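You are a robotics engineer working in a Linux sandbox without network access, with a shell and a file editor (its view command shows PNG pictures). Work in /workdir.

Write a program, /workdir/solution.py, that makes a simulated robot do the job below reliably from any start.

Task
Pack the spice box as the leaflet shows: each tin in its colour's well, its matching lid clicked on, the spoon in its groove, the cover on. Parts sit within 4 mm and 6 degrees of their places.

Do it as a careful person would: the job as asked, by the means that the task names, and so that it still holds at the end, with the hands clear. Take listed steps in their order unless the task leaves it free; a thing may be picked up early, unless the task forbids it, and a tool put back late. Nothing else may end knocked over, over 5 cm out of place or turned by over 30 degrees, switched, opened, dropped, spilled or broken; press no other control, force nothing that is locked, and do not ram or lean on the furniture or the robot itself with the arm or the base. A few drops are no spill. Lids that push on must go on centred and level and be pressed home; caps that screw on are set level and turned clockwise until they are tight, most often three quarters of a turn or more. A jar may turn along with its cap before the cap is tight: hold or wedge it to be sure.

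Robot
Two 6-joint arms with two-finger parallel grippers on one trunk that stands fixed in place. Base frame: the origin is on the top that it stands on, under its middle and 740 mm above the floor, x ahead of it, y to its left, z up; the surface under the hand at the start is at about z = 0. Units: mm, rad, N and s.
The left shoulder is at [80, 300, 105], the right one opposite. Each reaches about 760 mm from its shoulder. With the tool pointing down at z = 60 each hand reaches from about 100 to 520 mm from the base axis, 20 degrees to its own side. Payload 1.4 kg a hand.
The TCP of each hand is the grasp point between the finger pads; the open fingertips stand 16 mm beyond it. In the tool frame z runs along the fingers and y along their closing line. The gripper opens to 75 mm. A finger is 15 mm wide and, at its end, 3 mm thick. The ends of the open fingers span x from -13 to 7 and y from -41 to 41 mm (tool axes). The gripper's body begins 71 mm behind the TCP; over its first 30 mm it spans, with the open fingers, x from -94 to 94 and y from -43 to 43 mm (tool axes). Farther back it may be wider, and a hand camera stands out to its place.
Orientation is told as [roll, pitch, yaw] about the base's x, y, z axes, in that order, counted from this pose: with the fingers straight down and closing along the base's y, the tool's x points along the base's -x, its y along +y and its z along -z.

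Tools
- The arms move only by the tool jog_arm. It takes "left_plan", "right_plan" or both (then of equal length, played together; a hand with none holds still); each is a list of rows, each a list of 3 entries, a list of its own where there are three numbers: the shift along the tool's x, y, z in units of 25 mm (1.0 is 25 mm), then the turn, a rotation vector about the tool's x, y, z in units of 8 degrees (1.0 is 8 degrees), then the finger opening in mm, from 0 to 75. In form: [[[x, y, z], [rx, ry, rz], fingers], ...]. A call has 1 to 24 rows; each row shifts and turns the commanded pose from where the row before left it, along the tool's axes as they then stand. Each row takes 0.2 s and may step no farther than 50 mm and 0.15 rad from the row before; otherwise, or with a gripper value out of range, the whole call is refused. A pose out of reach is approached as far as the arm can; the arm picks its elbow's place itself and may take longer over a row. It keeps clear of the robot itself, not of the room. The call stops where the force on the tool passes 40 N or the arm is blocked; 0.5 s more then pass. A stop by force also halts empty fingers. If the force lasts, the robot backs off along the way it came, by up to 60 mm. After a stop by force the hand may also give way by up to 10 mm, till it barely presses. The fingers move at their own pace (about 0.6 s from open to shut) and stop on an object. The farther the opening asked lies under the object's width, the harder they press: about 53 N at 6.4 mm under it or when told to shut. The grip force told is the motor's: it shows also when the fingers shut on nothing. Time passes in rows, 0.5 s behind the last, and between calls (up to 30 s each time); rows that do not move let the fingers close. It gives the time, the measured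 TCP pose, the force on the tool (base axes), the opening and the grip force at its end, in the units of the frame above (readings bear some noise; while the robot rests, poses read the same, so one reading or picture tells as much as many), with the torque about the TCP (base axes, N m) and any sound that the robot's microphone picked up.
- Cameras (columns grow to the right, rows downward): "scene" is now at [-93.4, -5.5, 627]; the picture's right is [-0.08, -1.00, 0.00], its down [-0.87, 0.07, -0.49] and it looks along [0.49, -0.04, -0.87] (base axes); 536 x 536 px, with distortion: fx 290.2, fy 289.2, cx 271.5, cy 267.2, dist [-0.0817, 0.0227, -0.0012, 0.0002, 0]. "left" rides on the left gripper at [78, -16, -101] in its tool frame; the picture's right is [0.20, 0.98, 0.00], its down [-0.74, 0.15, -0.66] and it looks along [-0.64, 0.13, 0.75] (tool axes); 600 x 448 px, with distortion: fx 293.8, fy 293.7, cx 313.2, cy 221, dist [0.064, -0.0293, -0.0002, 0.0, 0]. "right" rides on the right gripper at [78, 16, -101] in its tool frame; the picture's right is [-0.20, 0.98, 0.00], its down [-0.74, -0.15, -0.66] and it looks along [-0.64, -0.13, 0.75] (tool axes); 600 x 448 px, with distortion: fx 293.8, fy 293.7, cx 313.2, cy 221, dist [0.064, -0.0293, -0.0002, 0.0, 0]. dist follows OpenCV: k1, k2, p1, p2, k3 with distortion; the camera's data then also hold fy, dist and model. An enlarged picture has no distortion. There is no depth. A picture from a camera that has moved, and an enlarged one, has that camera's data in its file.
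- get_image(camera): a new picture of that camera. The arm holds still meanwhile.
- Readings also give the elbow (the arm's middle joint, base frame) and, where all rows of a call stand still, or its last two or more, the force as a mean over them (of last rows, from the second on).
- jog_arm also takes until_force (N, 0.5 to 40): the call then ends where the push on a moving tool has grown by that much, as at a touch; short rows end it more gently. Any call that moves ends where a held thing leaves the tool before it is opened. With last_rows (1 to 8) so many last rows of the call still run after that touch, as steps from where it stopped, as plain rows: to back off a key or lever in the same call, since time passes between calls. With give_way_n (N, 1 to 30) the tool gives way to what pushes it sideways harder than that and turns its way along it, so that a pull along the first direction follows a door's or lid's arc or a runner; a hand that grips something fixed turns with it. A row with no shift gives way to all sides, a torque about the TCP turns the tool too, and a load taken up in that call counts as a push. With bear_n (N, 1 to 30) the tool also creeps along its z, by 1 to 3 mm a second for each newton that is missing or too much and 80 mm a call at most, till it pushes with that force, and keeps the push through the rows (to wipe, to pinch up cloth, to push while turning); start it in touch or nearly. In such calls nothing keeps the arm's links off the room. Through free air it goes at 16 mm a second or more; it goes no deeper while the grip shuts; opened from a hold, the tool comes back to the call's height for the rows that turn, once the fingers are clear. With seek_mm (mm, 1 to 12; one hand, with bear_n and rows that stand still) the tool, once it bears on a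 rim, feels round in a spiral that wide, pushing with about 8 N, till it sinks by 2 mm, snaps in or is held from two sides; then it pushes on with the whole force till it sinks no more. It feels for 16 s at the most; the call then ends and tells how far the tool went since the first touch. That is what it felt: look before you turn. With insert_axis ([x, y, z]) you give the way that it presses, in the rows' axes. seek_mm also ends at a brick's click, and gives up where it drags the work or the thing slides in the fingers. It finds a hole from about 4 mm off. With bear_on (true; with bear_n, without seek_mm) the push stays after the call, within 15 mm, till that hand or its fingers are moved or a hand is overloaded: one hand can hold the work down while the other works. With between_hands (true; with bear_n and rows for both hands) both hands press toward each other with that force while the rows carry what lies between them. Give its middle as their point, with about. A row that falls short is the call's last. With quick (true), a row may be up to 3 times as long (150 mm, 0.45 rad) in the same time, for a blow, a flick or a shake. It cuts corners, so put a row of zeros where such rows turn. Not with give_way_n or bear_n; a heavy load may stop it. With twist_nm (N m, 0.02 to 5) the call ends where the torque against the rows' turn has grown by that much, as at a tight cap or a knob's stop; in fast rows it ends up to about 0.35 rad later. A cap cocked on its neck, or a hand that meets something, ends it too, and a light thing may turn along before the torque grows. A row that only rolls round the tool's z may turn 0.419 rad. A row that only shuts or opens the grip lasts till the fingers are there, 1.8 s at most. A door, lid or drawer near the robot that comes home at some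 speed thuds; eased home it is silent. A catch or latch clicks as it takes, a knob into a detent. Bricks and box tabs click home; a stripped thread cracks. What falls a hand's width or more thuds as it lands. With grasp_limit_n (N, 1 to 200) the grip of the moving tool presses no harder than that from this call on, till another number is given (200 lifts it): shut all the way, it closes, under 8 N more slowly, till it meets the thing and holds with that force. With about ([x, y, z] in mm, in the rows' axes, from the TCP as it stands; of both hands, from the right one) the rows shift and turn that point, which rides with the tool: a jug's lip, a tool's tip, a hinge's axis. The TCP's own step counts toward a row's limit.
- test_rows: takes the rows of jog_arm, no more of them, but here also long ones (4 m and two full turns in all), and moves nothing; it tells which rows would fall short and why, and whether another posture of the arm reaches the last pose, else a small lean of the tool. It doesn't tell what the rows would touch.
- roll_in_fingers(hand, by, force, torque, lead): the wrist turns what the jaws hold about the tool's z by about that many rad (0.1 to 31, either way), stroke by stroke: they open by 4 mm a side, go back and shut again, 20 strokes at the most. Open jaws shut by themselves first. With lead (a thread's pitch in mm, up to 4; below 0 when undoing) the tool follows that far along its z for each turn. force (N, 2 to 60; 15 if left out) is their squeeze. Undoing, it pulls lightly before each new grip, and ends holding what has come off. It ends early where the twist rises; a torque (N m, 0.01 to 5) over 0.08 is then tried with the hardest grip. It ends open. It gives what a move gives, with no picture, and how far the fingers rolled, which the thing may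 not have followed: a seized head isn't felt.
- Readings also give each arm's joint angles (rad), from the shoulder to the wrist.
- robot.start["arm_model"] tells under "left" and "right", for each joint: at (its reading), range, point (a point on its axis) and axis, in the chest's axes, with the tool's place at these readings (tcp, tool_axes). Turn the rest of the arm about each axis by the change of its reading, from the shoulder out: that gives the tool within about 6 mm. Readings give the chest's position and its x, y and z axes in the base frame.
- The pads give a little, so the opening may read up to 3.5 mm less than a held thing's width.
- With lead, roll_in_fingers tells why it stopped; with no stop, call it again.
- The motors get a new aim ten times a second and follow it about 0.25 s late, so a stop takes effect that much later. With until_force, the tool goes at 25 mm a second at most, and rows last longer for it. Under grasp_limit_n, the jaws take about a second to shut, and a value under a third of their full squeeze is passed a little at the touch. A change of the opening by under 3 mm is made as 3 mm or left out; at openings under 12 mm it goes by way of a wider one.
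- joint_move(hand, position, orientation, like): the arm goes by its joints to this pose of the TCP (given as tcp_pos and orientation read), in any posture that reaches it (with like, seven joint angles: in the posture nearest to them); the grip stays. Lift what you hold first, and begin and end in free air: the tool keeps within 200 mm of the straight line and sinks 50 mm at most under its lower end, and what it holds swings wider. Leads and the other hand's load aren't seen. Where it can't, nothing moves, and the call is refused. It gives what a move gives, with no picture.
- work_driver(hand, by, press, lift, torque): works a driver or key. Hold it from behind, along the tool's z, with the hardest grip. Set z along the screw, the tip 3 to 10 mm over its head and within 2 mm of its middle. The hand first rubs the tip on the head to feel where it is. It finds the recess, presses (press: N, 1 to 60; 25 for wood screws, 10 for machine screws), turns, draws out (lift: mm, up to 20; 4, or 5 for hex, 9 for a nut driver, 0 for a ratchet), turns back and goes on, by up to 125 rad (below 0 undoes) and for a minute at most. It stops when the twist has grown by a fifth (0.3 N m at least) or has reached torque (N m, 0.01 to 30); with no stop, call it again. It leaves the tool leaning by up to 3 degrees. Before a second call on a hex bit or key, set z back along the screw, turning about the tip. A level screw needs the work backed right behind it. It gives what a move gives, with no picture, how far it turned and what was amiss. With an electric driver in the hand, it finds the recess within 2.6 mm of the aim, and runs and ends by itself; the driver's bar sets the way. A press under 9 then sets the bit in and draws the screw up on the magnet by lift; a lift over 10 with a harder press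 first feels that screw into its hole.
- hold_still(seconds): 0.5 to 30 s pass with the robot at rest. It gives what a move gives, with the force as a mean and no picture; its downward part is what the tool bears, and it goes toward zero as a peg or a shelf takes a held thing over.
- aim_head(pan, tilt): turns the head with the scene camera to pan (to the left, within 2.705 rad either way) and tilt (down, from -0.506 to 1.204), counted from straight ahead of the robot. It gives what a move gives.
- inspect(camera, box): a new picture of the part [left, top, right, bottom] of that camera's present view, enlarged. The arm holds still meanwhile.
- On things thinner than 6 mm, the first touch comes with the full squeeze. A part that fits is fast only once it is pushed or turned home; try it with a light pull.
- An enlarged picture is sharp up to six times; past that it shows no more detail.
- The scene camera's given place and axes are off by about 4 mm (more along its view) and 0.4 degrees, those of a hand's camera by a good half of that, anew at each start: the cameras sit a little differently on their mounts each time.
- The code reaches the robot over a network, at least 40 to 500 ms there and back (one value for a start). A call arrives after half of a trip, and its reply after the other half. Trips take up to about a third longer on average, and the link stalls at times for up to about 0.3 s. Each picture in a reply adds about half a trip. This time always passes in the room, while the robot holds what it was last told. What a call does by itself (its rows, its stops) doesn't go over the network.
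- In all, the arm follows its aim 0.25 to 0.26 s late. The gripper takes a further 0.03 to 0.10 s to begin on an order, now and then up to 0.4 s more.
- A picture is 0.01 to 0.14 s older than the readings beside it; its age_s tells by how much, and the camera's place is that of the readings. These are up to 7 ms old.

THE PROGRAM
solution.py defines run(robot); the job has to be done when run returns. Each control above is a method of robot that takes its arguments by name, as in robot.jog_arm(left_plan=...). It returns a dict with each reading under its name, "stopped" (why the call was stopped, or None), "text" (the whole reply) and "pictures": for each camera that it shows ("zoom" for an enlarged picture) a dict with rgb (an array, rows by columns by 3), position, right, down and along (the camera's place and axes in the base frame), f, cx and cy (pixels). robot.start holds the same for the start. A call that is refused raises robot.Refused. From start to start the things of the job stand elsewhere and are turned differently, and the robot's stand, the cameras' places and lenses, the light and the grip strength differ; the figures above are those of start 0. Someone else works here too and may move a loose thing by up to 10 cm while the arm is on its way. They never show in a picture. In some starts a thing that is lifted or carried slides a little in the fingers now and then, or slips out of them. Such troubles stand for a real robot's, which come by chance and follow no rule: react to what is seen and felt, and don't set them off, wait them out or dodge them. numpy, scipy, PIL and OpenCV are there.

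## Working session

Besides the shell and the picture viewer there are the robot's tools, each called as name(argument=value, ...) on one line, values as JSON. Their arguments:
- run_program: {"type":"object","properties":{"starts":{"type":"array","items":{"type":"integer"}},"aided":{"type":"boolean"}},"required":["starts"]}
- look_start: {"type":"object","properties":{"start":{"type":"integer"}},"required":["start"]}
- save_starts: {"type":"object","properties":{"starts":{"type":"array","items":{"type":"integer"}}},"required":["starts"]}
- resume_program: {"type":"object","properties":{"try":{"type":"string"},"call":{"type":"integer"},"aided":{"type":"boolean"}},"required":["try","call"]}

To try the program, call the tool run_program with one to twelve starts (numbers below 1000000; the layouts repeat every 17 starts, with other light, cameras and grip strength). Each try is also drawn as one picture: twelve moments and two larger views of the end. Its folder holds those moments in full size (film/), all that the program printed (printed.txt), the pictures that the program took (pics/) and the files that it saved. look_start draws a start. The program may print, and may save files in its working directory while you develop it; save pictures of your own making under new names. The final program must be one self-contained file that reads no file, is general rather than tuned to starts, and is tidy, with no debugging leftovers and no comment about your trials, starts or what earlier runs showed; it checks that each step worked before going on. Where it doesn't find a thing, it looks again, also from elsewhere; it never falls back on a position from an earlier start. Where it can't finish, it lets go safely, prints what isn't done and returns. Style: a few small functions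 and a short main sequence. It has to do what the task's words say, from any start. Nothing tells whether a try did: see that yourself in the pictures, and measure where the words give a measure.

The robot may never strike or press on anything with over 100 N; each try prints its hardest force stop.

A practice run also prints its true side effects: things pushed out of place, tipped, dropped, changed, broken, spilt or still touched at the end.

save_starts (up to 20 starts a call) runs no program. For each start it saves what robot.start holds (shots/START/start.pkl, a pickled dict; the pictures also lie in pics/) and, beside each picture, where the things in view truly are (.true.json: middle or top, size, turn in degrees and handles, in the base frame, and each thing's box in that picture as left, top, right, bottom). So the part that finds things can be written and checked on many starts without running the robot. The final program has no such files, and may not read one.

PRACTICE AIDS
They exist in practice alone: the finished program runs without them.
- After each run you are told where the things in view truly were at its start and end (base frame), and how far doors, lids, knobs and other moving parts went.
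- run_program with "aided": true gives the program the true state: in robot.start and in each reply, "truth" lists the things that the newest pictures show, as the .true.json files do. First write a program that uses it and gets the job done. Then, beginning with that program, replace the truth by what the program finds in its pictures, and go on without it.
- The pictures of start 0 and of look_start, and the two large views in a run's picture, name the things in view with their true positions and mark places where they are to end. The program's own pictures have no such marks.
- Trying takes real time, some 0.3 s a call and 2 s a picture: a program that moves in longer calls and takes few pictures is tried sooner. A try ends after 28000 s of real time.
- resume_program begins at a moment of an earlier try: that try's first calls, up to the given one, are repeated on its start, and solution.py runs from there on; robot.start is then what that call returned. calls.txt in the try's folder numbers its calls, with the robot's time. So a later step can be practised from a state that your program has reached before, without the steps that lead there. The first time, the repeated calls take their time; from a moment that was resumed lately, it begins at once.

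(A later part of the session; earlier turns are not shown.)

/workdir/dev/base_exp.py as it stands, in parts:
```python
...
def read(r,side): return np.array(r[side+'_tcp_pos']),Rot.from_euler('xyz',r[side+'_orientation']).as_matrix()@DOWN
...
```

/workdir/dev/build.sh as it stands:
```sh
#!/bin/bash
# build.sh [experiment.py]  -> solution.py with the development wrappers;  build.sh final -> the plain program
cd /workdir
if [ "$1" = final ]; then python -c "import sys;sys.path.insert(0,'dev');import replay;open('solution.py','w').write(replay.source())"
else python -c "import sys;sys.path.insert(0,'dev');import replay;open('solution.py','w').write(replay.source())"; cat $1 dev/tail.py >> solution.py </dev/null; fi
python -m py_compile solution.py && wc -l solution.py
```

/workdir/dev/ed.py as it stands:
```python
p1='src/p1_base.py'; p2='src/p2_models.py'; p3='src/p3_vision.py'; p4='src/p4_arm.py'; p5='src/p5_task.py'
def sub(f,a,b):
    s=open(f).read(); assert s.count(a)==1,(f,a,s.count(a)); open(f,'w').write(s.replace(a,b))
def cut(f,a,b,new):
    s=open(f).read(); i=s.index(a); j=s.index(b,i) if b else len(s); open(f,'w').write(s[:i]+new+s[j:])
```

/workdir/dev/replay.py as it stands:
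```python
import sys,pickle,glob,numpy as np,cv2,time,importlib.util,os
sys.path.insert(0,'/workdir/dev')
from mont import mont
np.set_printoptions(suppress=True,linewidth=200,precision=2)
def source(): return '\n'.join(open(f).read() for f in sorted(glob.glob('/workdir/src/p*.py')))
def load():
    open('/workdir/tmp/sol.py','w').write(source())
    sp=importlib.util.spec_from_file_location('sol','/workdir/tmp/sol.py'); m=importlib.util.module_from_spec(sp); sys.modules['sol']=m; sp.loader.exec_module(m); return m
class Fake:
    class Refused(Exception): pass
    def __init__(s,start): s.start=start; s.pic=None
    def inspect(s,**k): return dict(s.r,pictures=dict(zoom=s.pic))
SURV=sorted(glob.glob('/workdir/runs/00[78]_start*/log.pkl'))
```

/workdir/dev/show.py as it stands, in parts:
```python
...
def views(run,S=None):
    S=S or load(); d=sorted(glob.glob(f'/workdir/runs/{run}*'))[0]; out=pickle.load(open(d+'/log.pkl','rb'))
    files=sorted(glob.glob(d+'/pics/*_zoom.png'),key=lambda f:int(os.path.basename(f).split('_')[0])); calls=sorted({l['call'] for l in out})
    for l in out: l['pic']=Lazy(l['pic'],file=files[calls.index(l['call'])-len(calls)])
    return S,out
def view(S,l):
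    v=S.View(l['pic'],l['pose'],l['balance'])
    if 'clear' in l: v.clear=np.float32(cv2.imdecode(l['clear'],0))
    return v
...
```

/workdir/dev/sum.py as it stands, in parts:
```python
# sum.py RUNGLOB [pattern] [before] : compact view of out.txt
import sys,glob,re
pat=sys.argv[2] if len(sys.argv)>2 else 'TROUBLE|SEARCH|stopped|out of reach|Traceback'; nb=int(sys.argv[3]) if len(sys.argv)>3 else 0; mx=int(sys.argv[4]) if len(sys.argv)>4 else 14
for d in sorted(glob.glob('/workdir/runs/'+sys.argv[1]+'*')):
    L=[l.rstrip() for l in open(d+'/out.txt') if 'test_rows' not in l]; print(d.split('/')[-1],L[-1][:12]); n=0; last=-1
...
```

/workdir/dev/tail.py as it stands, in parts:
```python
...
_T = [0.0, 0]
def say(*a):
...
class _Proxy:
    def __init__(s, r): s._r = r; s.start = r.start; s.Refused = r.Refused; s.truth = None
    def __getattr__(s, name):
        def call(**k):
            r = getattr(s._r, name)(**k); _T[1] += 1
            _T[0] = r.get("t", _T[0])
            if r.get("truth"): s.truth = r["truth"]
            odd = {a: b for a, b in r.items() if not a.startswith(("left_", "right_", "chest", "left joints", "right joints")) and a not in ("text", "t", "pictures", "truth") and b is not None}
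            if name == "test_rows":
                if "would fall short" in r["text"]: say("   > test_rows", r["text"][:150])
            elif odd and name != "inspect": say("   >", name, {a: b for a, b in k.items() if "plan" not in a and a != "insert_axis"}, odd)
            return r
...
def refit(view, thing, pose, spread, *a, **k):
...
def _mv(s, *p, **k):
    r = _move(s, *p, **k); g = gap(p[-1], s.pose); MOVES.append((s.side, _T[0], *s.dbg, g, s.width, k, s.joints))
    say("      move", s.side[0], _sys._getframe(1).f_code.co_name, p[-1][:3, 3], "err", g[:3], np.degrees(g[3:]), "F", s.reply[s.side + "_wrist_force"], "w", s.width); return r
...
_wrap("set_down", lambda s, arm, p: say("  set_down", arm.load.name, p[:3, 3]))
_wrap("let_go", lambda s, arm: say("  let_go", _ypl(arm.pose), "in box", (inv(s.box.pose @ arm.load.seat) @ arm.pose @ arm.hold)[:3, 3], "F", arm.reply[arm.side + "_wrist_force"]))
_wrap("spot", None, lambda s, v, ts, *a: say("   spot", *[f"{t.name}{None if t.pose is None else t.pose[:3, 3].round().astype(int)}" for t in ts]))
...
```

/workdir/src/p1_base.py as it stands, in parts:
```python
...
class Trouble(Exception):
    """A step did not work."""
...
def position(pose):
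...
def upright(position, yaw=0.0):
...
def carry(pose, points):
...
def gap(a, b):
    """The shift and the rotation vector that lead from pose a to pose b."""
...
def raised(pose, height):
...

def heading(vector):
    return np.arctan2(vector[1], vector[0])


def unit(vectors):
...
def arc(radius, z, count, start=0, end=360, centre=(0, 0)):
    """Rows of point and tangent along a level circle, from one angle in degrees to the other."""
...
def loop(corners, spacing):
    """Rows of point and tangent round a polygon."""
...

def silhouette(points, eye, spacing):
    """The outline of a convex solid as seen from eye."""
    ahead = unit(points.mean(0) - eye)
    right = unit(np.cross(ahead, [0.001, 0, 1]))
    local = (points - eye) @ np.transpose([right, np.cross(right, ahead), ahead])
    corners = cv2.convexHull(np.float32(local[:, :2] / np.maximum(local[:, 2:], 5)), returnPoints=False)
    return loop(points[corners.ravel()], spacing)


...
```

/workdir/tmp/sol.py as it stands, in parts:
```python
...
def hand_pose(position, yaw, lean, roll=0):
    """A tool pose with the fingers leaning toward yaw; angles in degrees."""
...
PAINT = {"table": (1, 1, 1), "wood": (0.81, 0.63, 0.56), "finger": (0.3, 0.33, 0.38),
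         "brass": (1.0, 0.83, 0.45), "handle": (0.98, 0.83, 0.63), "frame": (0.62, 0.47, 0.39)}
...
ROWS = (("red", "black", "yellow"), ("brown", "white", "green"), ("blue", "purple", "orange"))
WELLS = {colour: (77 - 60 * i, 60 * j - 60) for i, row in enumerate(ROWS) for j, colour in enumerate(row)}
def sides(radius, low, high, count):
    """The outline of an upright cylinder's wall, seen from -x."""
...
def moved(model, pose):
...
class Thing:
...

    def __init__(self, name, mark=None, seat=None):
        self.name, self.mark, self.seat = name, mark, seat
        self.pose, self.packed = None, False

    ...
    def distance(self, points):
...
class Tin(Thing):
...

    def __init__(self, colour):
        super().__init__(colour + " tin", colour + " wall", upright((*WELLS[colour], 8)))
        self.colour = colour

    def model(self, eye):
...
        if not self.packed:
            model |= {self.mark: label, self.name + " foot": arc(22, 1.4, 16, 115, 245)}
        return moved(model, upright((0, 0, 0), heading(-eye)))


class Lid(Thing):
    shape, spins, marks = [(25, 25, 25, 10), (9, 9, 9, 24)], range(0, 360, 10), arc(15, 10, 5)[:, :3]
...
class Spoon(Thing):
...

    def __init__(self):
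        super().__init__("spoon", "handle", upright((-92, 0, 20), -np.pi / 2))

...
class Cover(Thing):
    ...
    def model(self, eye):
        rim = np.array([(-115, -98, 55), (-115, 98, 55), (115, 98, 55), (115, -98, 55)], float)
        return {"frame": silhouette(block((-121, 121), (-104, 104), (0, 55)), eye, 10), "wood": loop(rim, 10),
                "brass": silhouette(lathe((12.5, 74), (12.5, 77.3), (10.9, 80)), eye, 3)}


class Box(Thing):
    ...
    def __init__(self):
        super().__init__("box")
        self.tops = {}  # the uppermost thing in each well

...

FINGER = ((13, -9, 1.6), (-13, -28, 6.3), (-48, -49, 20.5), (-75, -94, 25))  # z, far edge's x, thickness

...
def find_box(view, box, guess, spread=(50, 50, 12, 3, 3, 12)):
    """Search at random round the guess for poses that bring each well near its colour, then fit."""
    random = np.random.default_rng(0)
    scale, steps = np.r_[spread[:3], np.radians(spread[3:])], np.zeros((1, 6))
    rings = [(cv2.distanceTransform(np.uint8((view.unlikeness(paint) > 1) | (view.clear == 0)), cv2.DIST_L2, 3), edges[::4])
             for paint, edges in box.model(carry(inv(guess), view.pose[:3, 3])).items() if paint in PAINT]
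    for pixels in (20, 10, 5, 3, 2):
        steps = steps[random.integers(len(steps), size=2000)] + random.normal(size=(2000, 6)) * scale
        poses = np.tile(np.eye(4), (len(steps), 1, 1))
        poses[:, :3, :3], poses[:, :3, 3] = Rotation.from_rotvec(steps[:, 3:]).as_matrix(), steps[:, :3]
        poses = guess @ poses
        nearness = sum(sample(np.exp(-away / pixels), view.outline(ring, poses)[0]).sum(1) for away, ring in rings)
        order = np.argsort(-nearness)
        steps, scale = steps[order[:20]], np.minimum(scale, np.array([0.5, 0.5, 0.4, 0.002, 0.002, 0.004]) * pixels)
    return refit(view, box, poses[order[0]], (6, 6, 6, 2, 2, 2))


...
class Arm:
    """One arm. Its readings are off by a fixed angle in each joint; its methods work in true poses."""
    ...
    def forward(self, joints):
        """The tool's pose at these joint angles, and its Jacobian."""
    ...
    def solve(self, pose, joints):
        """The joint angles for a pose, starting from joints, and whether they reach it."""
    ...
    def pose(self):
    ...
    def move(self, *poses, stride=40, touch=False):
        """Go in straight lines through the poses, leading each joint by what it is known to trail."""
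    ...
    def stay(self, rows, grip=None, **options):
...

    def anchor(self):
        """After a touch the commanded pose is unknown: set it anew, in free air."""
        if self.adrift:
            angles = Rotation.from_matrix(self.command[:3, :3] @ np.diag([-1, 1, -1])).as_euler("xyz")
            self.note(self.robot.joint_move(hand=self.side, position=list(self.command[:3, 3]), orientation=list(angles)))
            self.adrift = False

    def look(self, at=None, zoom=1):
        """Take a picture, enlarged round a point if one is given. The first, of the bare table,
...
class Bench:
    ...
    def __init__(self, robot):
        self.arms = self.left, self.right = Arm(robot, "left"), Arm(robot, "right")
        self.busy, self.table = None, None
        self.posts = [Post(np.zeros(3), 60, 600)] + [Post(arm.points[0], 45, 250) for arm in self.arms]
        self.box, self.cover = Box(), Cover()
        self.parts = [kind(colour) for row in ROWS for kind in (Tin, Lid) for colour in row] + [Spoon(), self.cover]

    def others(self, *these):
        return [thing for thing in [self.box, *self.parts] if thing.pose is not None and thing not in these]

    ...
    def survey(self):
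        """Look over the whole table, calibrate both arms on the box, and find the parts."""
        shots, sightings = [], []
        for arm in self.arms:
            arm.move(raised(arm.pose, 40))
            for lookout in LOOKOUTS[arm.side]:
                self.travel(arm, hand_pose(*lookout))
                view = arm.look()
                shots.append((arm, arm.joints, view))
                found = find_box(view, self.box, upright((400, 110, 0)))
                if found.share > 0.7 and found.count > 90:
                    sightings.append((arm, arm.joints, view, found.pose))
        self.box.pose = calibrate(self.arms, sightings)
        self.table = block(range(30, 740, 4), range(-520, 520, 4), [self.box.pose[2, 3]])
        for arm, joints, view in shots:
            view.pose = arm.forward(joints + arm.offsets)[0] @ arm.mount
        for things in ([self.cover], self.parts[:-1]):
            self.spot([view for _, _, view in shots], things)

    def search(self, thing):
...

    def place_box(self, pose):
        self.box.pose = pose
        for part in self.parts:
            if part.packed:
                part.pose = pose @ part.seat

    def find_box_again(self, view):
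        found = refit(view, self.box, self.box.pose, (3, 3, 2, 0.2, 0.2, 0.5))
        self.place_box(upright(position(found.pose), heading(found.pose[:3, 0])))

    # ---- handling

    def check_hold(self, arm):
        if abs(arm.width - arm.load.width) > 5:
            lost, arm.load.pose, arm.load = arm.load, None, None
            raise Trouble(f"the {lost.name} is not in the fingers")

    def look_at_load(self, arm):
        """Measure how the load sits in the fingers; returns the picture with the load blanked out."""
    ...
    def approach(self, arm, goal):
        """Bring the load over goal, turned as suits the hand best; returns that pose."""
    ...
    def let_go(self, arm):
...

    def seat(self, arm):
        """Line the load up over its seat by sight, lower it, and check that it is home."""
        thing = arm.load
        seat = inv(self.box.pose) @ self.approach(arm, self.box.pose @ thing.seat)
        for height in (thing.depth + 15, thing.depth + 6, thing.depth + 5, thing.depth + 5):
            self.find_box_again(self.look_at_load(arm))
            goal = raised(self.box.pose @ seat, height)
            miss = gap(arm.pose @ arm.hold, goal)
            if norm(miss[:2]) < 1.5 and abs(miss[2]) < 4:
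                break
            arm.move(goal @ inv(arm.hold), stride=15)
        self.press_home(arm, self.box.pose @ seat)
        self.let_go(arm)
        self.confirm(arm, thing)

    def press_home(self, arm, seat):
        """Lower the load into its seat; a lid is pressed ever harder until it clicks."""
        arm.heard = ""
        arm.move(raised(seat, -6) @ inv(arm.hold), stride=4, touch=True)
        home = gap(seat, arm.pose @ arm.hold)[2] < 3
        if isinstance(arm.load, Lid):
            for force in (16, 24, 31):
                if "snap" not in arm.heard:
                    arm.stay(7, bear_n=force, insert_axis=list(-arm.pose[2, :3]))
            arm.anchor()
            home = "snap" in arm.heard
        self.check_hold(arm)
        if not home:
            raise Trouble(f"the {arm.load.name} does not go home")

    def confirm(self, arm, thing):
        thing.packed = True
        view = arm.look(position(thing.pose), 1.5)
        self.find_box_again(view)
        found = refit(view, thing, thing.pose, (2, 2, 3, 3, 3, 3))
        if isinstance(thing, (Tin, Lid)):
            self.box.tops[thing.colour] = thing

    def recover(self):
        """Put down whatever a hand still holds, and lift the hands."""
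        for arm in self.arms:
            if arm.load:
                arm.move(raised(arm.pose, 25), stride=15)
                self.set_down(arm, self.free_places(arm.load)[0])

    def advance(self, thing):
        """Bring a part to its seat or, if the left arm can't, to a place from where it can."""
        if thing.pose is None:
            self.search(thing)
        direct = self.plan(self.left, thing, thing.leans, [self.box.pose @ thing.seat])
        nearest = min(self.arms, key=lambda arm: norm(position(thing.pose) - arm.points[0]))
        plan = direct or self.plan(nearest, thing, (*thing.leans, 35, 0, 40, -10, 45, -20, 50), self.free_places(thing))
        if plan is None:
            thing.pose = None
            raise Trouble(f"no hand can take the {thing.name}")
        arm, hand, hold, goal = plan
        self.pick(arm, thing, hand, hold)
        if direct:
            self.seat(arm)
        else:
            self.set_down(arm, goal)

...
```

```bash
cd /workdir && python - <<'E'
import sys; sys.path.insert(0,'dev')
from ed import *
sub(p1,'''def heading(vector):''','''def level(pose):
    return upright(position(pose), heading(pose[:3, 0]))


def heading(vector):''')
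sub(p1,'''def silhouette(''','''def rectangle(x, y, z, spacing, centre=0):
    return loop(np.array([(centre - x, -y, z), (centre + x, -y, z), (centre + x, y, z), (centre - x, y, z)], float), spacing)


def silhouette(''')
sub(p2,'''    def __init__(self, name, mark=None, seat=None):
        self.name, self.mark, self.seat = name, mark, seat
''','''    def __init__(self, name, mark=None, base=None, seat=None):
        self.name, self.mark = name, mark
        self.base, self.seat = base, seat  # what it goes onto, and its place on that
''')
sub(p2,'''    def __init__(self, colour):
        super().__init__(colour + " tin", colour + " wall", upright((*WELLS[colour], 8)))''','''    def __init__(self, colour, box):
        super().__init__(colour + " tin", colour + " wall", box, upright((*WELLS[colour], 8)))''')
cut(p2,'        label = np.r_[','        return moved(model','''        model = {self.colour + " spice": arc(21, 40, 48), self.name: arc(21, 35.1, 12, -60, 60)}
        if self.packed:
            model |= {self.mark: np.r_[arc(22.1, 30.8, 24, 255, 105), sides(22.1, 22, 30, 4)], "steel": sides(22, 32, 40, 4)}
        else:
            label = np.r_[arc(22.1, 7, 20, 105, 255), arc(22.1, 30.8, 20, 255, 105), sides(22.1, 9, 29, 8)]
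            model |= {self.mark: label, "steel": arc(22, 1.4, 16, 115, 245)}
''')
sub(p2,'''    def __init__(self, colour):
        super().__init__(colour + " lid", colour, upright((*WELLS[colour], 41)))
        self.colour = colour
''','''    def __init__(self, tin):
        super().__init__(tin.colour + " lid", tin.colour, tin, upright((0, 0, 33)))
        self.colour = tin.colour
''')
sub(p2,'''    def __init__(self):
        super().__init__("spoon", "handle", upright(''','''    def __init__(self, box):
        super().__init__("spoon", "handle", box, upright(''')
sub(p2,'''    def __init__(self):
        super().__init__("cover", "brass", upright(''','''    def __init__(self, box):
        super().__init__("cover", "brass", box, upright(''')
sub(p2,'''        rim = np.array([(-115, -98, 55), (-115, 98, 55), (115, 98, 55), (115, -98, 55)], float)
''','')
sub(p2,'"wood": loop(rim, 10)','"wood": rectangle(115, 98, 55, 10)[::-1] * [1, 1, 1, -1, -1, -1]')
cut(p2,'        self.tops = {}','FINGER = ','''        self.contents = []

    def model(self, eye):
        """The rims of the block, the groove and the wells, as far as the contents leave them in sight."""
        model = {colour: arc(27.8, 28, 36, centre=well) for colour, well in WELLS.items() if colour != "brown"}
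        model["rims"] = np.vstack([rectangle(113.6, 96.7, 28, 6), rectangle(13, 57.5, 28, 5, -92)]
                                  + [arc(22.8, 28, 18, centre=well) for well in WELLS.values()])
        for part in self.contents:
            for paint, edges in model.items():
                rays = edges[:, None, :3] + unit(eye - edges[:, None, :3]) * np.arange(2, 70, 5)[:, None]
                model[paint] = edges[part.distance(carry(self.pose, rays)).min(1) > 0]
        return {paint: edges for paint, edges in model.items() if len(edges)}

    def patches(self):
        """Points at which each well's colour shows from afar. Brown does not show on the wood."""
        lidded = [part.colour for part in self.contents if isinstance(part, Lid)]
        return {colour: arc(*((20, 51) if colour in lidded else (26, 28)), 9, centre=well)
                for colour, well in WELLS.items() if colour != "brown"}


''')
sub(p2,'"wood": rectangle(115, 98, 55, 10)[::-1] * [1, 1, 1, -1, -1, -1]','"wood": rectangle(115, -98, 55, 10)')
sub(p3,'''cv2.DIST_L2, 3), edges[::4])
             for paint, edges in box.model(carry(inv(guess), view.pose[:3, 3])).items() if paint in PAINT]''','''cv2.DIST_L2, 3), patch)
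             for paint, patch in box.patches().items()]''')
sub(p4,'''    def anchor(self):''','''    def press(self, force, **options):
        """Bear straight down."""
        self.stay(8, bear_n=force, insert_axis=list(-self.pose[2, :3]), **options)

    def anchor(self):''')
cut(p5,'        self.box, self.cover = Box(), Cover()','    def others(','''        self.box, self.parts = Box(), []
        for row in ROWS:
            tins = [Tin(colour, self.box) for colour in row]
            self.parts += tins + [Lid(tin) for tin in tins]
        self.cover = Cover(self.box)
        self.parts += [Spoon(self.box), self.cover]

''')
cut(p5,'    def place_box(','    # ---- handling','''    def place(self, thing, pose):
        """Note where a thing is, and with it all that is packed onto it."""
        thing.pose = pose
        for part in self.box.contents:
            if part.base is thing:
                self.place(part, pose @ part.seat)

''')
cut(p5,'    def seat(','    def recover(','''    def seat(self, arm):
        """Line the load up over its seat by sight, lower it, and check that it is home."""
        thing, base = arm.load, arm.load.base
        seat = inv(base.pose) @ self.approach(arm, base.pose @ thing.seat)
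        for height in (thing.depth + 15, thing.depth + 6, thing.depth + 5, thing.depth + 5):
            found = refit(self.look_at_load(arm), base, level(base.pose), (3, 3, 2, 0.3, 0.3, 0.5))
            if found.share < 0.3:
                raise Trouble(f"the {base.name} is not where it was")
            self.place(base, found.pose)
            goal = raised(base.pose @ seat, height)
            miss = gap(arm.pose @ arm.hold, goal)
            if norm(miss[:2]) < 1.5 and abs(miss[2]) < 4:
                break
            arm.move(goal @ inv(arm.hold), stride=15)
        self.press_home(arm, base.pose @ seat)
        self.let_go(arm)
        self.confirm(arm, thing)

    def press_home(self, arm, seat):
        """Lower the load into its seat, feeling for it if need be. A lid is pressed until it clicks."""
        def sunk():
            return gap(seat, arm.pose @ arm.hold)[2] < 4

        arm.heard, clicks = "", isinstance(arm.load, Lid)
        arm.move(raised(seat, -6) @ inv(arm.hold), stride=4, touch=True)
        if not sunk():
            arm.press(8, seek_mm=5)
        for force in (22, 26, 30, 30, 30):
            if clicks and sunk() and "snap" not in arm.heard:
                arm.press(force)
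        arm.anchor()
        self.check_hold(arm)
        if not ("snap" in arm.heard if clicks else sunk()):
            raise Trouble(f"the {arm.load.name} does not go home")

    def confirm(self, arm, thing):
        thing.packed = True
        self.box.contents.append(thing)
        refit(arm.look(position(thing.pose), thing.zoom), thing, thing.pose, (2, 2, 3, 3, 3, 3))

''')
sub(p5,'thing.leans, [self.box.pose @ thing.seat])','thing.leans, [thing.base.pose @ thing.seat])')
sub('dev/tail.py','inv(s.box.pose @ arm.load.seat)','inv(arm.load.base.pose @ arm.load.seat)')
sub('dev/tail.py','''("left_", "right_", "chest", "left joints", "right joints")''','''("left_", "right_", "chest", "head", "left joints", "right joints")''')
sub('dev/tail.py','''            elif odd and name''','''            elif "bear_n" in k: say("   > bear", k["bear_n"], k.get("seek_mm", ""), "F", r["left_wrist_force"], "M", r["left_moment"], "at", r["left_tcp_pos"], {a: b for a, b in odd.items()})
            elif odd and name''')
E
grep -n "def rectangle" -A2 src/p1_base.py; dev/build.sh; cat > tmp/sv.py <<'E'
import sys; sys.path.insert(0,'dev')
from show import *
S=load()
for run in sys.argv[1:]:
    L=views(run,S)[1]; L=[l for l in L if l.get('who')=='survey']
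    print(run,*[f"{F.share:.2f}/{F.count}" for F in [S.find_box(view(S,l),S.Box(),S.upright((400,110,0))) for l in L]])
E
python tmp/sv.py 016_start31 016_start20 016_start17 016_start28
```

```text
98:def rectangle(x, y, z, spacing, centre=0):
99-    return loop(np.array([(centre - x, -y, z), (centre + x, -y, z), (centre + x, y, z), (centre - x, y, z)], float), spacing)
100-
1076 solution.py
016_start31 0.93/407 0.62/220 0.97/546 0.97/539 0.98/539 0.19/63 0.13/58 0.26/140 0.97/393 0.90/436 0.35/151 0.94/490 0.94/576 0.97/507 0.96/320 0.00/0 0.00/0 0.00/0 0.32/98
016_start20 0.95/416 0.95/191 0.98/547 0.95/530 0.99/545 0.18/65 0.14/65 0.23/112 0.95/396 0.88/438 0.92/276 0.93/489 0.93/574 0.96/497 0.94/371 0.00/0 0.00/0 0.00/0 0.32/129
016_start17 0.94/426 0.62/211 0.98/535 0.98/531 0.96/482 0.26/88 0.14/56 0.28/131 0.98/378 0.57/263 0.90/259 0.97/468 0.97/584 0.95/527 0.94/305 0.00/0 0.00/0 0.00/0 0.21/66
016_start28 0.94/395 0.65/194 0.99/538 0.95/509 0.97/505 0.19/71 0.13/50 0.22/104 0.98/376 0.58/349 0.93/225 0.95/483 0.96/582 0.96/472 0.94/317 0.00/0 0.00/0 0.00/0 0.30/99
```

```bash
cd /workdir && python - <<'E'
import sys; sys.path.insert(0,'dev')
from ed import *
sub(p5,'found.share > 0.7 and found.count > 90','found.share > 0.8 and found.count > 250')
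sub(p5,'if found.share < 0.3:','if found.share < 0.45:')
E
dev/build.sh
```

```text
1076 solution.py
```

run_program(starts=[17,20,31])

```text
start 17: the program ran to its end; ended at 561 s after 378 calls; force stops 0; side effects: none; picture: runs/017_start17/film.png
truly, at the start (base frame, mm): spice box middle [394.0, 114.0, 14.0], turned -94.0 degrees; yellow turmeric tin middle [367.0, 268.0, 20.0], turned -83.0 degrees; black pepper tin middle [226.0, -306.0, 20.0], turned -65.0 degrees; red chilli tin middle [433.0, 364.0, 20.0], turned -85.0 degrees; green fennel tin middle [216.0, 248.0, 20.0], turned -75.0 degrees; white salt tin middle [433.0, -402.0, 20.0], turned -90.0 degrees; brown cumin tin middle [352.0, 364.0, 20.0], turned -77.0 degrees; orange sambar tin middle [169.0, -396.0, 20.0], turned -110.0 degrees; purple mustard tin middle [445.0, 290.0, 20.0], turned -82.0 degrees; blue dal tin middle [272.0, 338.0, 20.0], turned -82.0 degrees; spice box cover middle [410.0, -254.0, 40.0], turned -91.0 degrees; yellow tin lid middle [174.0, 175.0, 12.0], turned -13.0 degrees; black tin lid middle [489.0, -47.0, 12.0], turned 21.0 degrees; red tin lid middle [522.0, 283.0, 12.0], turned 9.0 degrees; green tin lid middle [135.0, -82.0, 12.0], turned -20.0 degrees; white tin lid middle [523.0, 360.0, 12.0], turned 6.0 degrees
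truly, at the end (base frame, mm): spice box middle [395.0, 113.0, 14.0], turned -94.0 degrees; yellow turmeric tin middle [478.0, 167.0, 28.0], turned -152.0 degrees; red chilli tin middle [468.0, 47.0, 28.0], turned -123.0 degrees; green fennel tin middle [216.0, 248.0, 20.0], turned -75.0 degrees; white salt tin middle [433.0, -402.0, 20.0], turned -90.0 degrees; brown cumin tin middle [352.0, 364.0, 20.0], turned -77.0 degrees; orange sambar tin middle [169.0, -396.0, 20.0], turned -110.0 degrees; purple mustard tin middle [445.0, 290.0, 20.0], turned -82.0 degrees; blue dal tin middle [272.0, 338.0, 20.0], turned -82.0 degrees; spice box cover middle [410.0, -254.0, 40.0], turned -91.0 degrees; yellow tin lid middle [218.0, -27.0, 12.0], turned -53.0 degrees; red tin lid middle [468.0, 47.0, 53.0], turned -24.0 degrees; green tin lid middle [135.0, -82.0, 12.0], turned -20.0 degrees; white tin lid middle [523.0, 360.0, 12.0], turned 6.0 degrees; brown tin lid middle [618.0, -387.0, 12.0], turned -19.0 degrees; orange tin lid middle [674.0, 254.0, 12.0], turned 8.0 degrees
the yellow lid does not go home
the yellow lid does not go home
the yellow lid does not go home
the yellow lid does not go home
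the yellow lid does not go home
the yellow lid does not go home
Not packed: yellow lid, brown tin, white tin, green tin, brown lid, white lid, green lid, blue tin, purple tin, orange tin, blue lid, purple lid, orange lid, spoon, cover

start 20: the program ran to its end; ended at 862 s after 623 calls; force stops 0; side effects: none; picture: runs/017_start20/film.png
truly, at the start (base frame, mm): spice box middle [396.0, 108.0, 14.0], turned -89.0 degrees; yellow turmeric tin middle [347.0, 273.0, 20.0], turned -90.0 degrees; black pepper tin middle [340.0, -391.0, 20.0], turned -85.0 degrees; red chilli tin middle [442.0, 385.0, 20.0], turned -114.0 degrees; green fennel tin middle [228.0, 280.0, 20.0], turned -110.0 degrees; white salt tin middle [407.0, -388.0, 20.0], turned -93.0 degrees; brown cumin tin middle [359.0, 370.0, 20.0], turned -103.0 degrees; orange sambar tin middle [218.0, -366.0, 20.0], turned -99.0 degrees; purple mustard tin middle [442.0, 290.0, 20.0], turned -76.0 degrees; blue dal tin middle [241.0, 380.0, 20.0], turned -99.0 degrees; spice spoon middle [560.0, 170.0, 10.0], turned -76.0 degrees; spice box cover middle [399.0, -238.0, 40.0], turned -88.0 degrees; yellow tin lid middle [184.0, 207.0, 12.0], turned 12.0 degrees; black tin lid middle [491.0, -72.0, 12.0], turned 22.0 degrees; red tin lid middle [512.0, 273.0, 12.0], turned 0.0 degrees; green tin lid middle [102.0, -107.0, 12.0], turned 34.0 degrees
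truly, at the end (base frame, mm): spice box middle [397.0, 108.0, 14.0], turned -89.0 degrees; yellow turmeric tin middle [473.0, 170.0, 28.0], turned -135.0 degrees; black pepper tin middle [474.0, 109.0, 28.0], turned -70.0 degrees; red chilli tin middle [476.0, 49.0, 28.0], turned -146.0 degrees; green fennel tin middle [413.0, 168.0, 28.0], turned -169.0 degrees; white salt tin middle [415.0, 108.0, 28.0], turned -82.0 degrees; brown cumin tin middle [416.0, 47.0, 28.0], turned -157.0 degrees; orange sambar tin middle [353.0, 166.0, 28.0], turned 64.0 degrees; purple mustard tin middle [355.0, 106.0, 28.0], turned -111.0 degrees; blue dal tin middle [355.0, 46.0, 28.0], turned -168.0 degrees; spice spoon middle [306.0, 110.0, 30.0], turned -87.0 degrees; spice box cover middle [397.0, 107.0, 56.0], turned -88.0 degrees; yellow tin lid middle [473.0, 170.0, 53.0], turned 8.0 degrees; black tin lid middle [474.0, 109.0, 53.0], turned 41.0 degrees; red tin lid middle [476.0, 49.0, 53.0], turned -24.0 degrees; green tin lid middle [413.0, 168.0, 53.0], turned 118.0 degrees
The spice box is packed.

start 31: the program ran to its end; ended at 775 s after 660 calls; force stops 0; side effects: none; picture: runs/017_start31/film.png
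truly, at the start (base frame, mm): spice box middle [404.0, 101.0, 14.0], turned -87.0 degrees; yellow turmeric tin middle [348.0, 274.0, 20.0], turned -101.0 degrees; black pepper tin middle [356.0, -398.0, 20.0], turned -85.0 degrees; red chilli tin middle [439.0, 375.0, 20.0], turned -85.0 degrees; green fennel tin middle [262.0, 265.0, 20.0], turned -89.0 degrees; white salt tin middle [426.0, -390.0, 20.0], turned -99.0 degrees; brown cumin tin middle [339.0, 359.0, 20.0], turned -82.0 degrees; orange sambar tin middle [260.0, -405.0, 20.0], turned -104.0 degrees; purple mustard tin middle [424.0, 290.0, 20.0], turned -94.0 degrees; blue dal tin middle [251.0, 352.0, 20.0], turned -58.0 degrees; spice spoon middle [578.0, 168.0, 10.0], turned -80.0 degrees; spice box cover middle [401.0, -243.0, 40.0], turned -89.0 degrees; yellow tin lid middle [190.0, 204.0, 12.0], turned 5.0 degrees; black tin lid middle [452.0, -77.0, 12.0], turned -10.0 degrees; red tin lid middle [503.0, 279.0, 12.0], turned 10.0 degrees; white tin lid middle [510.0, 357.0, 12.0], turned 3.0 degrees
truly, at the end (base frame, mm): spice box middle [405.0, 101.0, 14.0], turned -87.0 degrees; yellow turmeric tin middle [479.0, 166.0, 28.0], turned -146.0 degrees; black pepper tin middle [482.0, 105.0, 28.0], turned -67.0 degrees; red chilli tin middle [486.0, 45.0, 28.0], turned -130.0 degrees; green fennel tin middle [419.0, 162.0, 28.0], turned -126.0 degrees; white salt tin middle [423.0, 102.0, 28.0], turned 87.0 degrees; brown cumin tin middle [426.0, 42.0, 28.0], turned -131.0 degrees; purple mustard tin middle [363.0, 98.0, 28.0], turned -131.0 degrees; blue dal tin middle [365.0, 38.0, 28.0], turned -120.0 degrees; spice spoon middle [312.0, 100.0, 30.0], turned -85.0 degrees; spice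 box cover middle [405.0, 100.0, 56.0], turned -87.0 degrees; yellow tin lid middle [479.0, 166.0, 53.0], turned 0.0 degrees; black tin lid middle [482.0, 105.0, 53.0], turned 6.0 degrees; red tin lid middle [486.0, 45.0, 53.0], turned -8.0 degrees; green tin lid middle [419.0, 162.0, 53.0], turned 43.0 degrees; white tin lid middle [423.0, 102.0, 53.0], turned -35.0 degrees
the yellow tin is not where it was
The spice box is packed.
```

View /workdir/runs/017_start20/film.png

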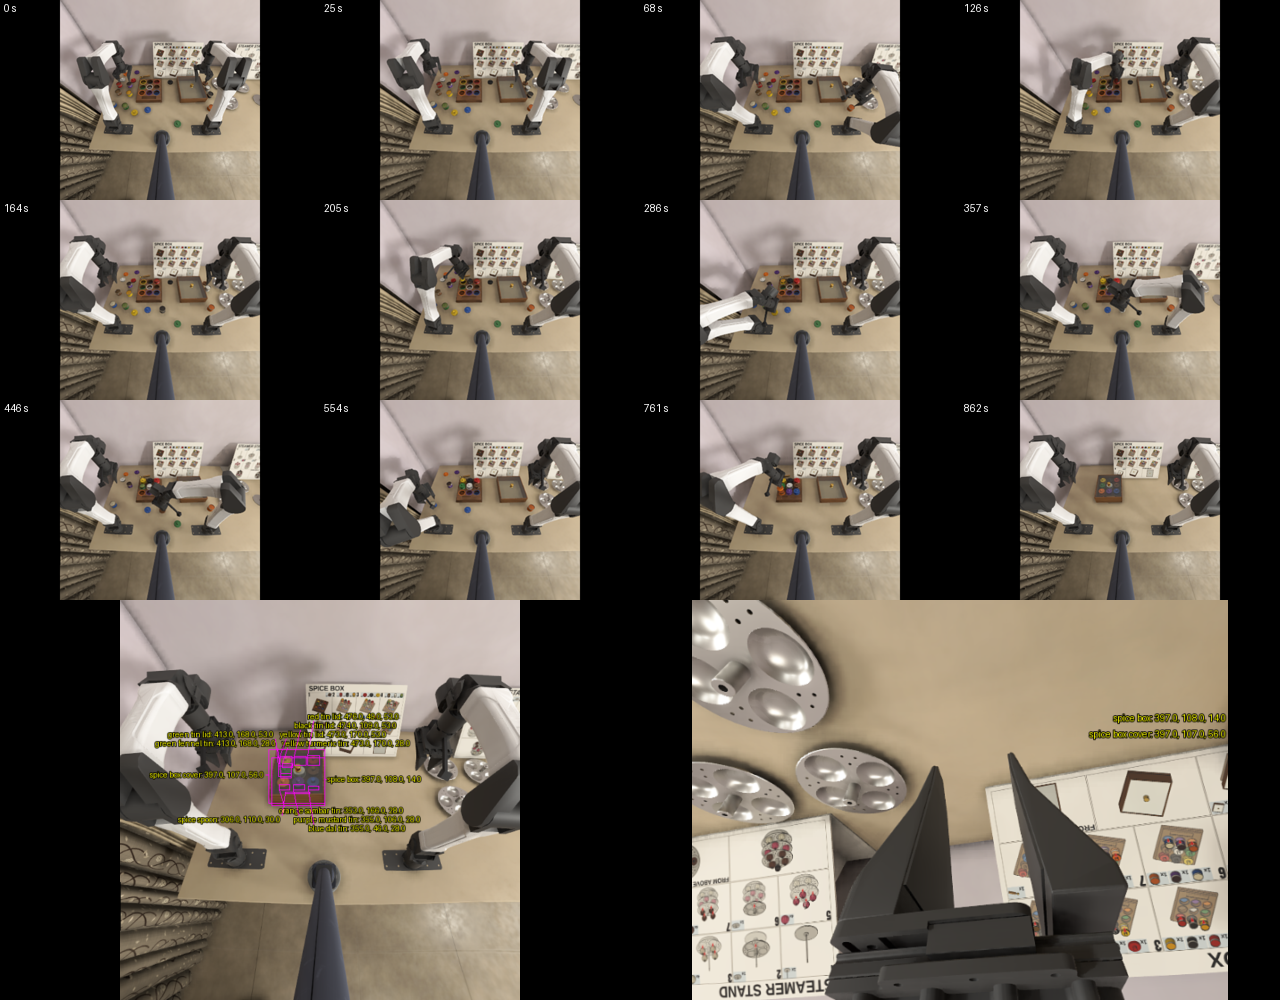

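```bash
cd /workdir; cp -r src src_v3; python dev/sum.py 017_start17 'TROUBLE' 11 24;  python dev/sum.py 017_start17 'snap' 3 8
```

```text
017_start17  560.6 #378 
 273.2 #207 fit seat yellow tin v75 0.81/25 sc0.11 d [-1.2 0.7 -3.3] [ 0.1 -0. 0. ] at [465.3 150.1 0.8]
 274.5 #208 move l seat [462.7 150.6 73.4] err [ 0.9 -1.5 -1.4] [0. 0. 0.2] F [2.1, 0.0, 0.2] w 14.50
 274.5 #209 fit look_at_load yellow lid v76 0.92/80 sc0.10 d [-0.6 0.2 -0.6] [ 0.2 -0. -0.6] at [465.4 148.8 43.8]
 274.5 #209 fit seat yellow tin v76 0.84/27 sc0.08 d [ 0.4 -2.2 -1.7] [-0.4 -0.1 -0.1] at [465.7 148. -0.9]
 276.6 #210 move l press_home [463. 149.1 53.8] err [ 2. 0.5 10. ] [ 0.2 -0.6 0.1] F [0.0, 0.0, 8.7] w 14.50
 293.5 #211 > bear 8 5 F [-3.2, -0.6, 7.6] M [0.06, 0.1, 0.0] at [475.7, 170.4, 69.4] {'the left tool went since the first touch': [0.5, 0.8, 0.4]}
 295.8 #212 > bear 22 F [-5.1, -0.5, 20.8] M [0.25, 0.42, 0.08] at [475.8, 170.4, 68.6] {}
 298.1 #213 > bear 26 F [-7.3, 0.7, 24.9] M [0.27, 0.52, -0.02] at [475.8, 170.4, 67.8] {}
 300.4 #214 > bear 30 F [-9.2, 1.9, 27.8] M [0.25, 0.62, 0.0] at [475.5, 170.4, 63.1] {}
 302.7 #215 > bear 30 F [-8.8, 1.4, 30.4] M [0.33, 0.64, -0.04] at [475.7, 170.4, 62.6] {}
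 305.1 #216 > bear 30 F [-10.8, 1.4, 29.4] M [0.32, 0.66, 0.02] at [476.0, 170.7, 61.9] {}
 306.1 #217 TROUBLE the yellow lid does not go home
 330.2 #238 move l travel [461.3 149.2 105.9] err [-1.4 -0.8 -0.2] [-0.1 -0. 0.2] F [-1.2, 0.0, -1.0] w 14.20
 330.2 #239 fit look_at_load yellow lid v82 0.93/77 sc0.21 d [-0. 0.3 0.1] [ 0.6 -0.3 0.4] at [464.2 147.7 77. ]
 330.2 #239 fit seat yellow tin v82 0.85/68 sc0.10 d [-3.2 2.1 0.1] [-0.1 0.7 -0. ] at [462.4 150.1 -0.8]
 331.7 #240 move l seat [458.8 151.2 83.1] err [-0.3 -1.2 -0.1] [ 0.4 -0.1 0.1] F [-0.3, -1.2, -0.2] w 14.20
 331.7 #241 fit look_at_load yellow lid v83 0.93/78 sc0.10 d [-2.5 0.3 1.1] [ 0.1 1.2 -2.1] at [460.2 149.4 55.2]
 331.7 #241 fit seat yellow tin v83 0.81/46 sc0.06 d [ 0.5 0.3 -0.2] [-0. -0.2 -0. ] at [462.9 150.3 -1. ]
 333.0 #242 move l seat [459.6 151.3 72.8] err [-0.4 -1. -0.5] [-0.1 0.3 0.1] F [1.7, -0.9, 0.0] w 14.20
 333.0 #243 fit look_at_load yellow lid v84 0.84/70 sc0.09 d [-0.2 0.2 -0.4] [-0.3 -0.2 -1.5] at [462.2 149.5 44.1]
 333.0 #243 fit seat yellow tin v84 0.97/31 sc-0.03 d [ 0.3 -0.2 -1.5] [0.2 0. 0. ] at [463.3 150.1 -2.5]
 335.3 #244 move l press_home [459.9 150.6 52.5] err [ 3.1 -3.3 15.6] [-0.1 -1.4 -0.4] F [0.7, 0.1, 2.0] w 14.20
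 352.2 #245 > bear 8 5 F [0.1, 0.1, 8.6] M [0.04, 0.16, 0.04] at [473.1, 168.1, 70.5] {'the left tool went since the first touch': [-1.9, 0.1, 0.6]}
 353.1 #246 TROUBLE the yellow lid does not go home
  ... 48 more
017_start17  560.6 #378 
 220.2 #156 move l press_home [445.7 32.5 63.8] err [ 2.6 -1.6 4.7] [-0.4 -0.8 -0.1] F [1.4, 0.0, 3.8] w 14.50
 222.5 #157 > bear 22 F [-3.2, 1.2, 16.0] M [0.1, 0.27, 0.01] at [463.2, 47.8, 72.3] {}
 224.8 #158 > bear 26 F [-5.2, 2.6, 21.6] M [0.25, 0.4, -0.01] at [462.9, 47.8, 71.1] {}
 227.2 #159 > bear 30 F [-7.1, 4.7, 25.6] M [0.06, 0.42, -0.02] at [463.7, 47.3, 67.6] {'heard': 'snap'}
 246.2 #181 fit seat black tin v67 0.82/27 sc0.24 d [-2.4 -0.8 1.9] [-0.1 0.1 -0. ] at [457.5 88.9 5.8]
 248.1 #182 move l press_home [451.7 91.8 60.6] err [ 3.4 -2.8 5.6] [-0.4 -0.7 0. ] F [1.0, -0.2, 1.1] w 14.20
 250.5 #183 > bear 22 F [-6.1, 2.6, 17.1] M [0.17, 0.47, -0.04] at [467.6, 105.8, 68.8] {}
 252.8 #184 > bear 26 F [-8.5, 5.6, 23.1] M [0.16, 0.59, 0.0] at [468.0, 105.6, 67.0] {'heard': 'snap'}
```

```bash
cd /workdir && cat > tmp/tgt.py <<'E'
import sys,re; sys.path.insert(0,'dev')
from show import *
S=load(); ORDER=[]
for run in sys.argv[2:]:
  L=views(run,S)[1]; box=S.Box(); box.pose=L[0]['box']; tins={c:S.Tin(c,box) for c in S.WELLS}; lids={c:S.Lid(tins[c]) for c in S.WELLS}
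  def place(p):
    box.pose=p
    for q in box.contents: q.pose=q.base.pose@q.seat
  for i,l in enumerate(L):
    fs={f['who']:f for f in l['fits']}
    if 'confirm' in fs and ' ' in fs['confirm']['name']:
        c,k=fs['confirm']['name'].split(); t=(tins if k=='tin' else lids)[c]; t.packed=True; box.contents.append(t); place(box.pose)
    if 'look_at_load' in fs and 'seat' in fs:
        n=fs['look_at_load']['name']; b=fs['seat']; v=view(S,l); v.clear=np.float32(cv2.imdecode(b['clear'],0))
        B=S.refit(v,box,S.level(box.pose),(3,3,2,.3,.3,.5)); place(B.pose)
        if 'lid' in n and re.search(sys.argv[1],n):
            th=tins[n.split()[0]]; F=S.refit(v,th,th.pose,(1.2,1.2,.3,.2,.2,.1)); top=lambda P:S.carry(P,[0,0,40]).round(1)
            print(run[-2:],i,n[:3],'box',top(th.pose),f'{B.share:.2f}/{B.count}','tin-box',(top(F.pose)-top(th.pose)).round(1),f'{F.share:.2f}/{F.count}','old-box',(top(b['pose'])-top(th.pose)).round(1),'lid-box',(fs['look_at_load']['pose'][:3,3]-top(th.pose)).round(1))
E
python tmp/tgt.py . 017_start17 | head -24;python tmp/tgt.py 'white|green|purple' 017_start20
```

```text
17 56 red box [449.6  28.   45.3] 0.76/38 tin-box [ 0.6  0.8 -0.5] 0.97/76 old-box [ 0.7  0.8 -0.7] lid-box [ 3.1  0.9 35.3]
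17 57 red box [450.7  28.4  45.6] 0.95/61 tin-box [ 0.2  0.9 -0.1] 0.93/57 old-box [ 0.3  0.8 -0.3] lid-box [ 1.4  2.7 15.1]
17 58 red box [450.4  27.8  45.6] 0.95/70 tin-box [0.1 1.  0. ] 0.93/27 old-box [0.  1.  0.3] lid-box [-0.8  2.4  4.1]
17 59 red box [450.7  28.2  45.6] 0.97/66 tin-box [ 0.3  0.8 -0.1] 0.87/40 old-box [0.1 0.9 0.2] lid-box [2.1 0.5 6. ]
17 65 bla box [459.6  89.   45. ] 0.94/48 tin-box [ 0.5  0.8 -0.2] 0.96/92 old-box [ 0.5  0.8 -0.2] lid-box [-3.1  2.7 39.4]
17 66 bla box [459.7  89.3  44. ] 0.96/76 tin-box [ 0.3  0.7 -0.1] 0.94/62 old-box [ 0.3  0.7 -0.1] lid-box [-2.   2.4 18.2]
17 67 bla box [458.9  87.7  44.3] 0.95/93 tin-box [ 0.2  0.5 -0.1] 0.91/30 old-box [-1.4  1.3  1.5] lid-box [-1.   2.2  3.7]
17 73 yel box [466.2 149.4  44.4] 1.00/52 tin-box [ 0.4  0.9 -0.6] 0.94/74 old-box [ 0.8  0.8 -1.2] lid-box [ 1.3  0.  38. ]
17 74 yel box [466.3 149.   44.2] 0.97/67 tin-box [-0.1  0.8 -0.2] 0.86/54 old-box [ 0.1  0.7 -0.1] lid-box [ 0.4 -0.1 16.1]
17 75 yel box [466.7 149.6  44.9] 0.97/88 tin-box [-0.7  0.7  0. ] 0.95/19 old-box [-1.5  0.4 -4.1] lid-box [-3.3  0.1  1.1]
17 76 yel box [465.5 147.7  44.6] 0.95/82 tin-box [-0.6  0.8  0. ] 0.92/22 old-box [ 0.1  0.5 -5.5] lid-box [-0.1  1.1 -0.8]
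17 82 yel box [467.1 149.6  44.5] 0.97/64 tin-box [ 1.1  0.3 -0.5] 0.97/67 old-box [-4.2  0.5 -5.3] lid-box [-2.9 -1.9 32.5]
17 83 yel box [467.  149.5  44.2] 0.99/90 tin-box [0.7 0.  0.2] 0.93/26 old-box [-4.2  0.9 -5.2] lid-box [-6.8 -0.1 11. ]
17 84 yel box [467.2 149.7  44.7] 0.98/90 tin-box [0. 0. 0.] 0.00/0 old-box [-3.9  0.3 -7.2] lid-box [-5.  -0.2 -0.6]
17 90 yel box [467.3 149.4  44.4] 0.96/82 tin-box [ 1.2 -0.4 -0.4] 0.84/53 old-box [-2.1  0.  -7.1] lid-box [-5.1  5.  26.9]
17 91 yel box [466.7 147.4  44.4] 0.99/88 tin-box [ 0.5 -0.5 -0.1] 0.79/31 old-box [-1.9 -0.1 -7.8] lid-box [-2.2  1.1  9.4]
17 92 yel box [466.7 147.4  44.4] 0.97/90 tin-box [-1.6  1.7 -0.1] 0.71/15 old-box [-2.1 -0.3 -7.9] lid-box [-2.  -0.1 -1.4]
17 98 yel box [467.4 148.9  44.4] 0.99/70 tin-box [ 0.6 -0.9 -0.6] 0.86/61 old-box [-1.4 -0.6 -9.3] lid-box [-2.6 -2.6 32.8]
17 99 yel box [467.8 149.8  43.9] 0.97/86 tin-box [ 0.4 -0.9  0.1] 0.74/32 old-box [-3.2 -0.5 -6.8] lid-box [-2.2 -1.8  8.6]
17 100 yel box [467.6 149.3  44.9] 0.97/92 tin-box [-0.1 -0.4  0. ] 0.86/6 old-box [-1.5  0.4 -9.9] lid-box [-2.6  0.1 -1.5]
17 106 yel box [467.2 149.4  44.8] 0.98/53 tin-box [ 1.3  0.1 -0.7] 0.93/65 old-box [  0.4   0.1 -10.7] lid-box [-1.   5.2 30.7]
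17 107 yel box [467.2 147.9  44.2] 0.97/72 tin-box [0.3 0.4 0. ] 0.83/40 old-box [-1.1  0.3 -8.8] lid-box [0.6 2.7 8.9]
17 108 yel box [467.4 148.1  44.2] 0.96/82 tin-box [ 0.4 -0.5  0.1] 0.88/14 old-box [-1.8 -0.3 -7.8] lid-box [-0.8  1.  -1.5]
17 109 yel box [467.  147.4  44.8] 0.97/83 tin-box [ 0.5 -0.4  0.1] 0.93/14 old-box [-3.7  0.  -7.4] lid-box [-0.5  0.1 -2.1]
20 123 whi box [405.4 108.8  45.6] 0.99/67 tin-box [0.7 0.5 0.1] 0.88/70 old-box [0.6 0.5 0.2] lid-box [ 0.1  2.5 39.9]
20 124 whi box [405.5 109.3  45.5] 0.98/81 tin-box [0.7 0.5 0. ] 0.88/56 old-box [0.5 0.6 0.3] lid-box [ 1.6  0.6 17.2]
20 125 whi box [405.  109.8  45.3] 0.96/89 tin-box [0.7 0.5 0.1] 0.88/35 old-box [0.3 0.5 0.6] lid-box [1.  0.6 6.6]
20 131 gre box [404.  171.4  45.8] 0.98/89 tin-box [ 1.   0.1 -0.2] 1.00/74 old-box [ 1.2  0.1 -0.3] lid-box [-2.6 -3.6 36.6]
20 132 gre box [404.1 171.7  45.2] 0.94/92 tin-box [0.8 0.1 0. ] 0.85/50 old-box [0.6 0.1 0.2] lid-box [ 0.8 -0.2 14.3]
20 133 gre box [403.5 169.8  45.3] 0.94/96 tin-box [0.6 0.1 0.1] 1.00/31 old-box [0.4 0.2 0.4] lid-box [0.4 1.5 4.9]
20 177 pur box [346.  106.8  46. ] 0.99/74 tin-box [ 0.7 -0.3 -0.2] 0.97/86 old-box [ 0.9 -0.4 -0.4] lid-box [ 0.8  0.5 41.3]
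20 178 pur box [345.5 107.2  45.7] 0.96/106 tin-box [ 0.9 -0.5 -0.1] 0.88/57 old-box [ 0.7 -0.4  0.1] lid-box [ 0.9 -1.4 14.3]
20 179 pur box [345.8 107.1  46.3] 0.96/105 tin-box [ 0.5 -0.4  0.2] 0.94/31 old-box [ 2.  -1.  -1.2] lid-box [-0.6  1.   4.9]
20 180 pur box [346.1 107.2  45.9] 0.96/103 tin-box [ 0.6 -0.4  0.1] 0.80/40 old-box [ 3.2 -1.7 -2.5] lid-box [ 2.9 -1.9  4.2]
```

```bash
cd /workdir && sed -n 158,160p runs/017_start17/calls.txt | cut -c1-200; cat > dev/e4.py <<'E'


def run(robot):
    import pickle
    A = Arm(robot, "left"); out = []
    def rec(tag):
        r = A.reply; q = A.solve(A.command, A.joints)[0]
        out.append((tag, q, A.joints, np.r_[r["left_wrist_force"], r["left_moment"]], A.forward(A.joints)[1], A.forward(A.joints)[0]))
    A.grip = 0
    for spot, yaw, lean in (((230, 60), -50, 20), ((250, -40), -60, 35), ((200, 0), -30, 5)):
        A.move(raised(A.pose, 150 - A.pose[2, 3])); A.move(hand_pose((*spot, 150), yaw, lean)); rec("air")
        A.move(hand_pose((*spot, 40), yaw, lean)); rec("air")
        for d in ((0, 0, 10), (0, 0, -5), (0, 0, -25), (8, 0, -25), (-8, 0, -25), (0, 8, -25), (0, -8, -25), (0, 0, -45)):
            A.move(hand_pose(np.add((*spot, 0), d), yaw, lean), stride=15, touch=True); rec("press")
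    A.move(raised(A.pose, 100))
    pickle.dump(out, open("k.pkl", "wb"))
E
dev/build.sh dev/e4.py; python - <<'E'
import re
s=open('/workdir/dev/tail.py').read()
s=s.replace("g, s.width, k, s.joints))","g, s.width, k, s.joints, np.r_[s.reply[s.side + '_wrist_force'], s.reply[s.side + '_moment']], _T[1]))")
open('/workdir/dev/tail.py','w').write(s)
E
```

```text
158 224.8 s jog_arm
159 227.2 s jog_arm
160 228.3 s joint_move
1092 solution.py
```

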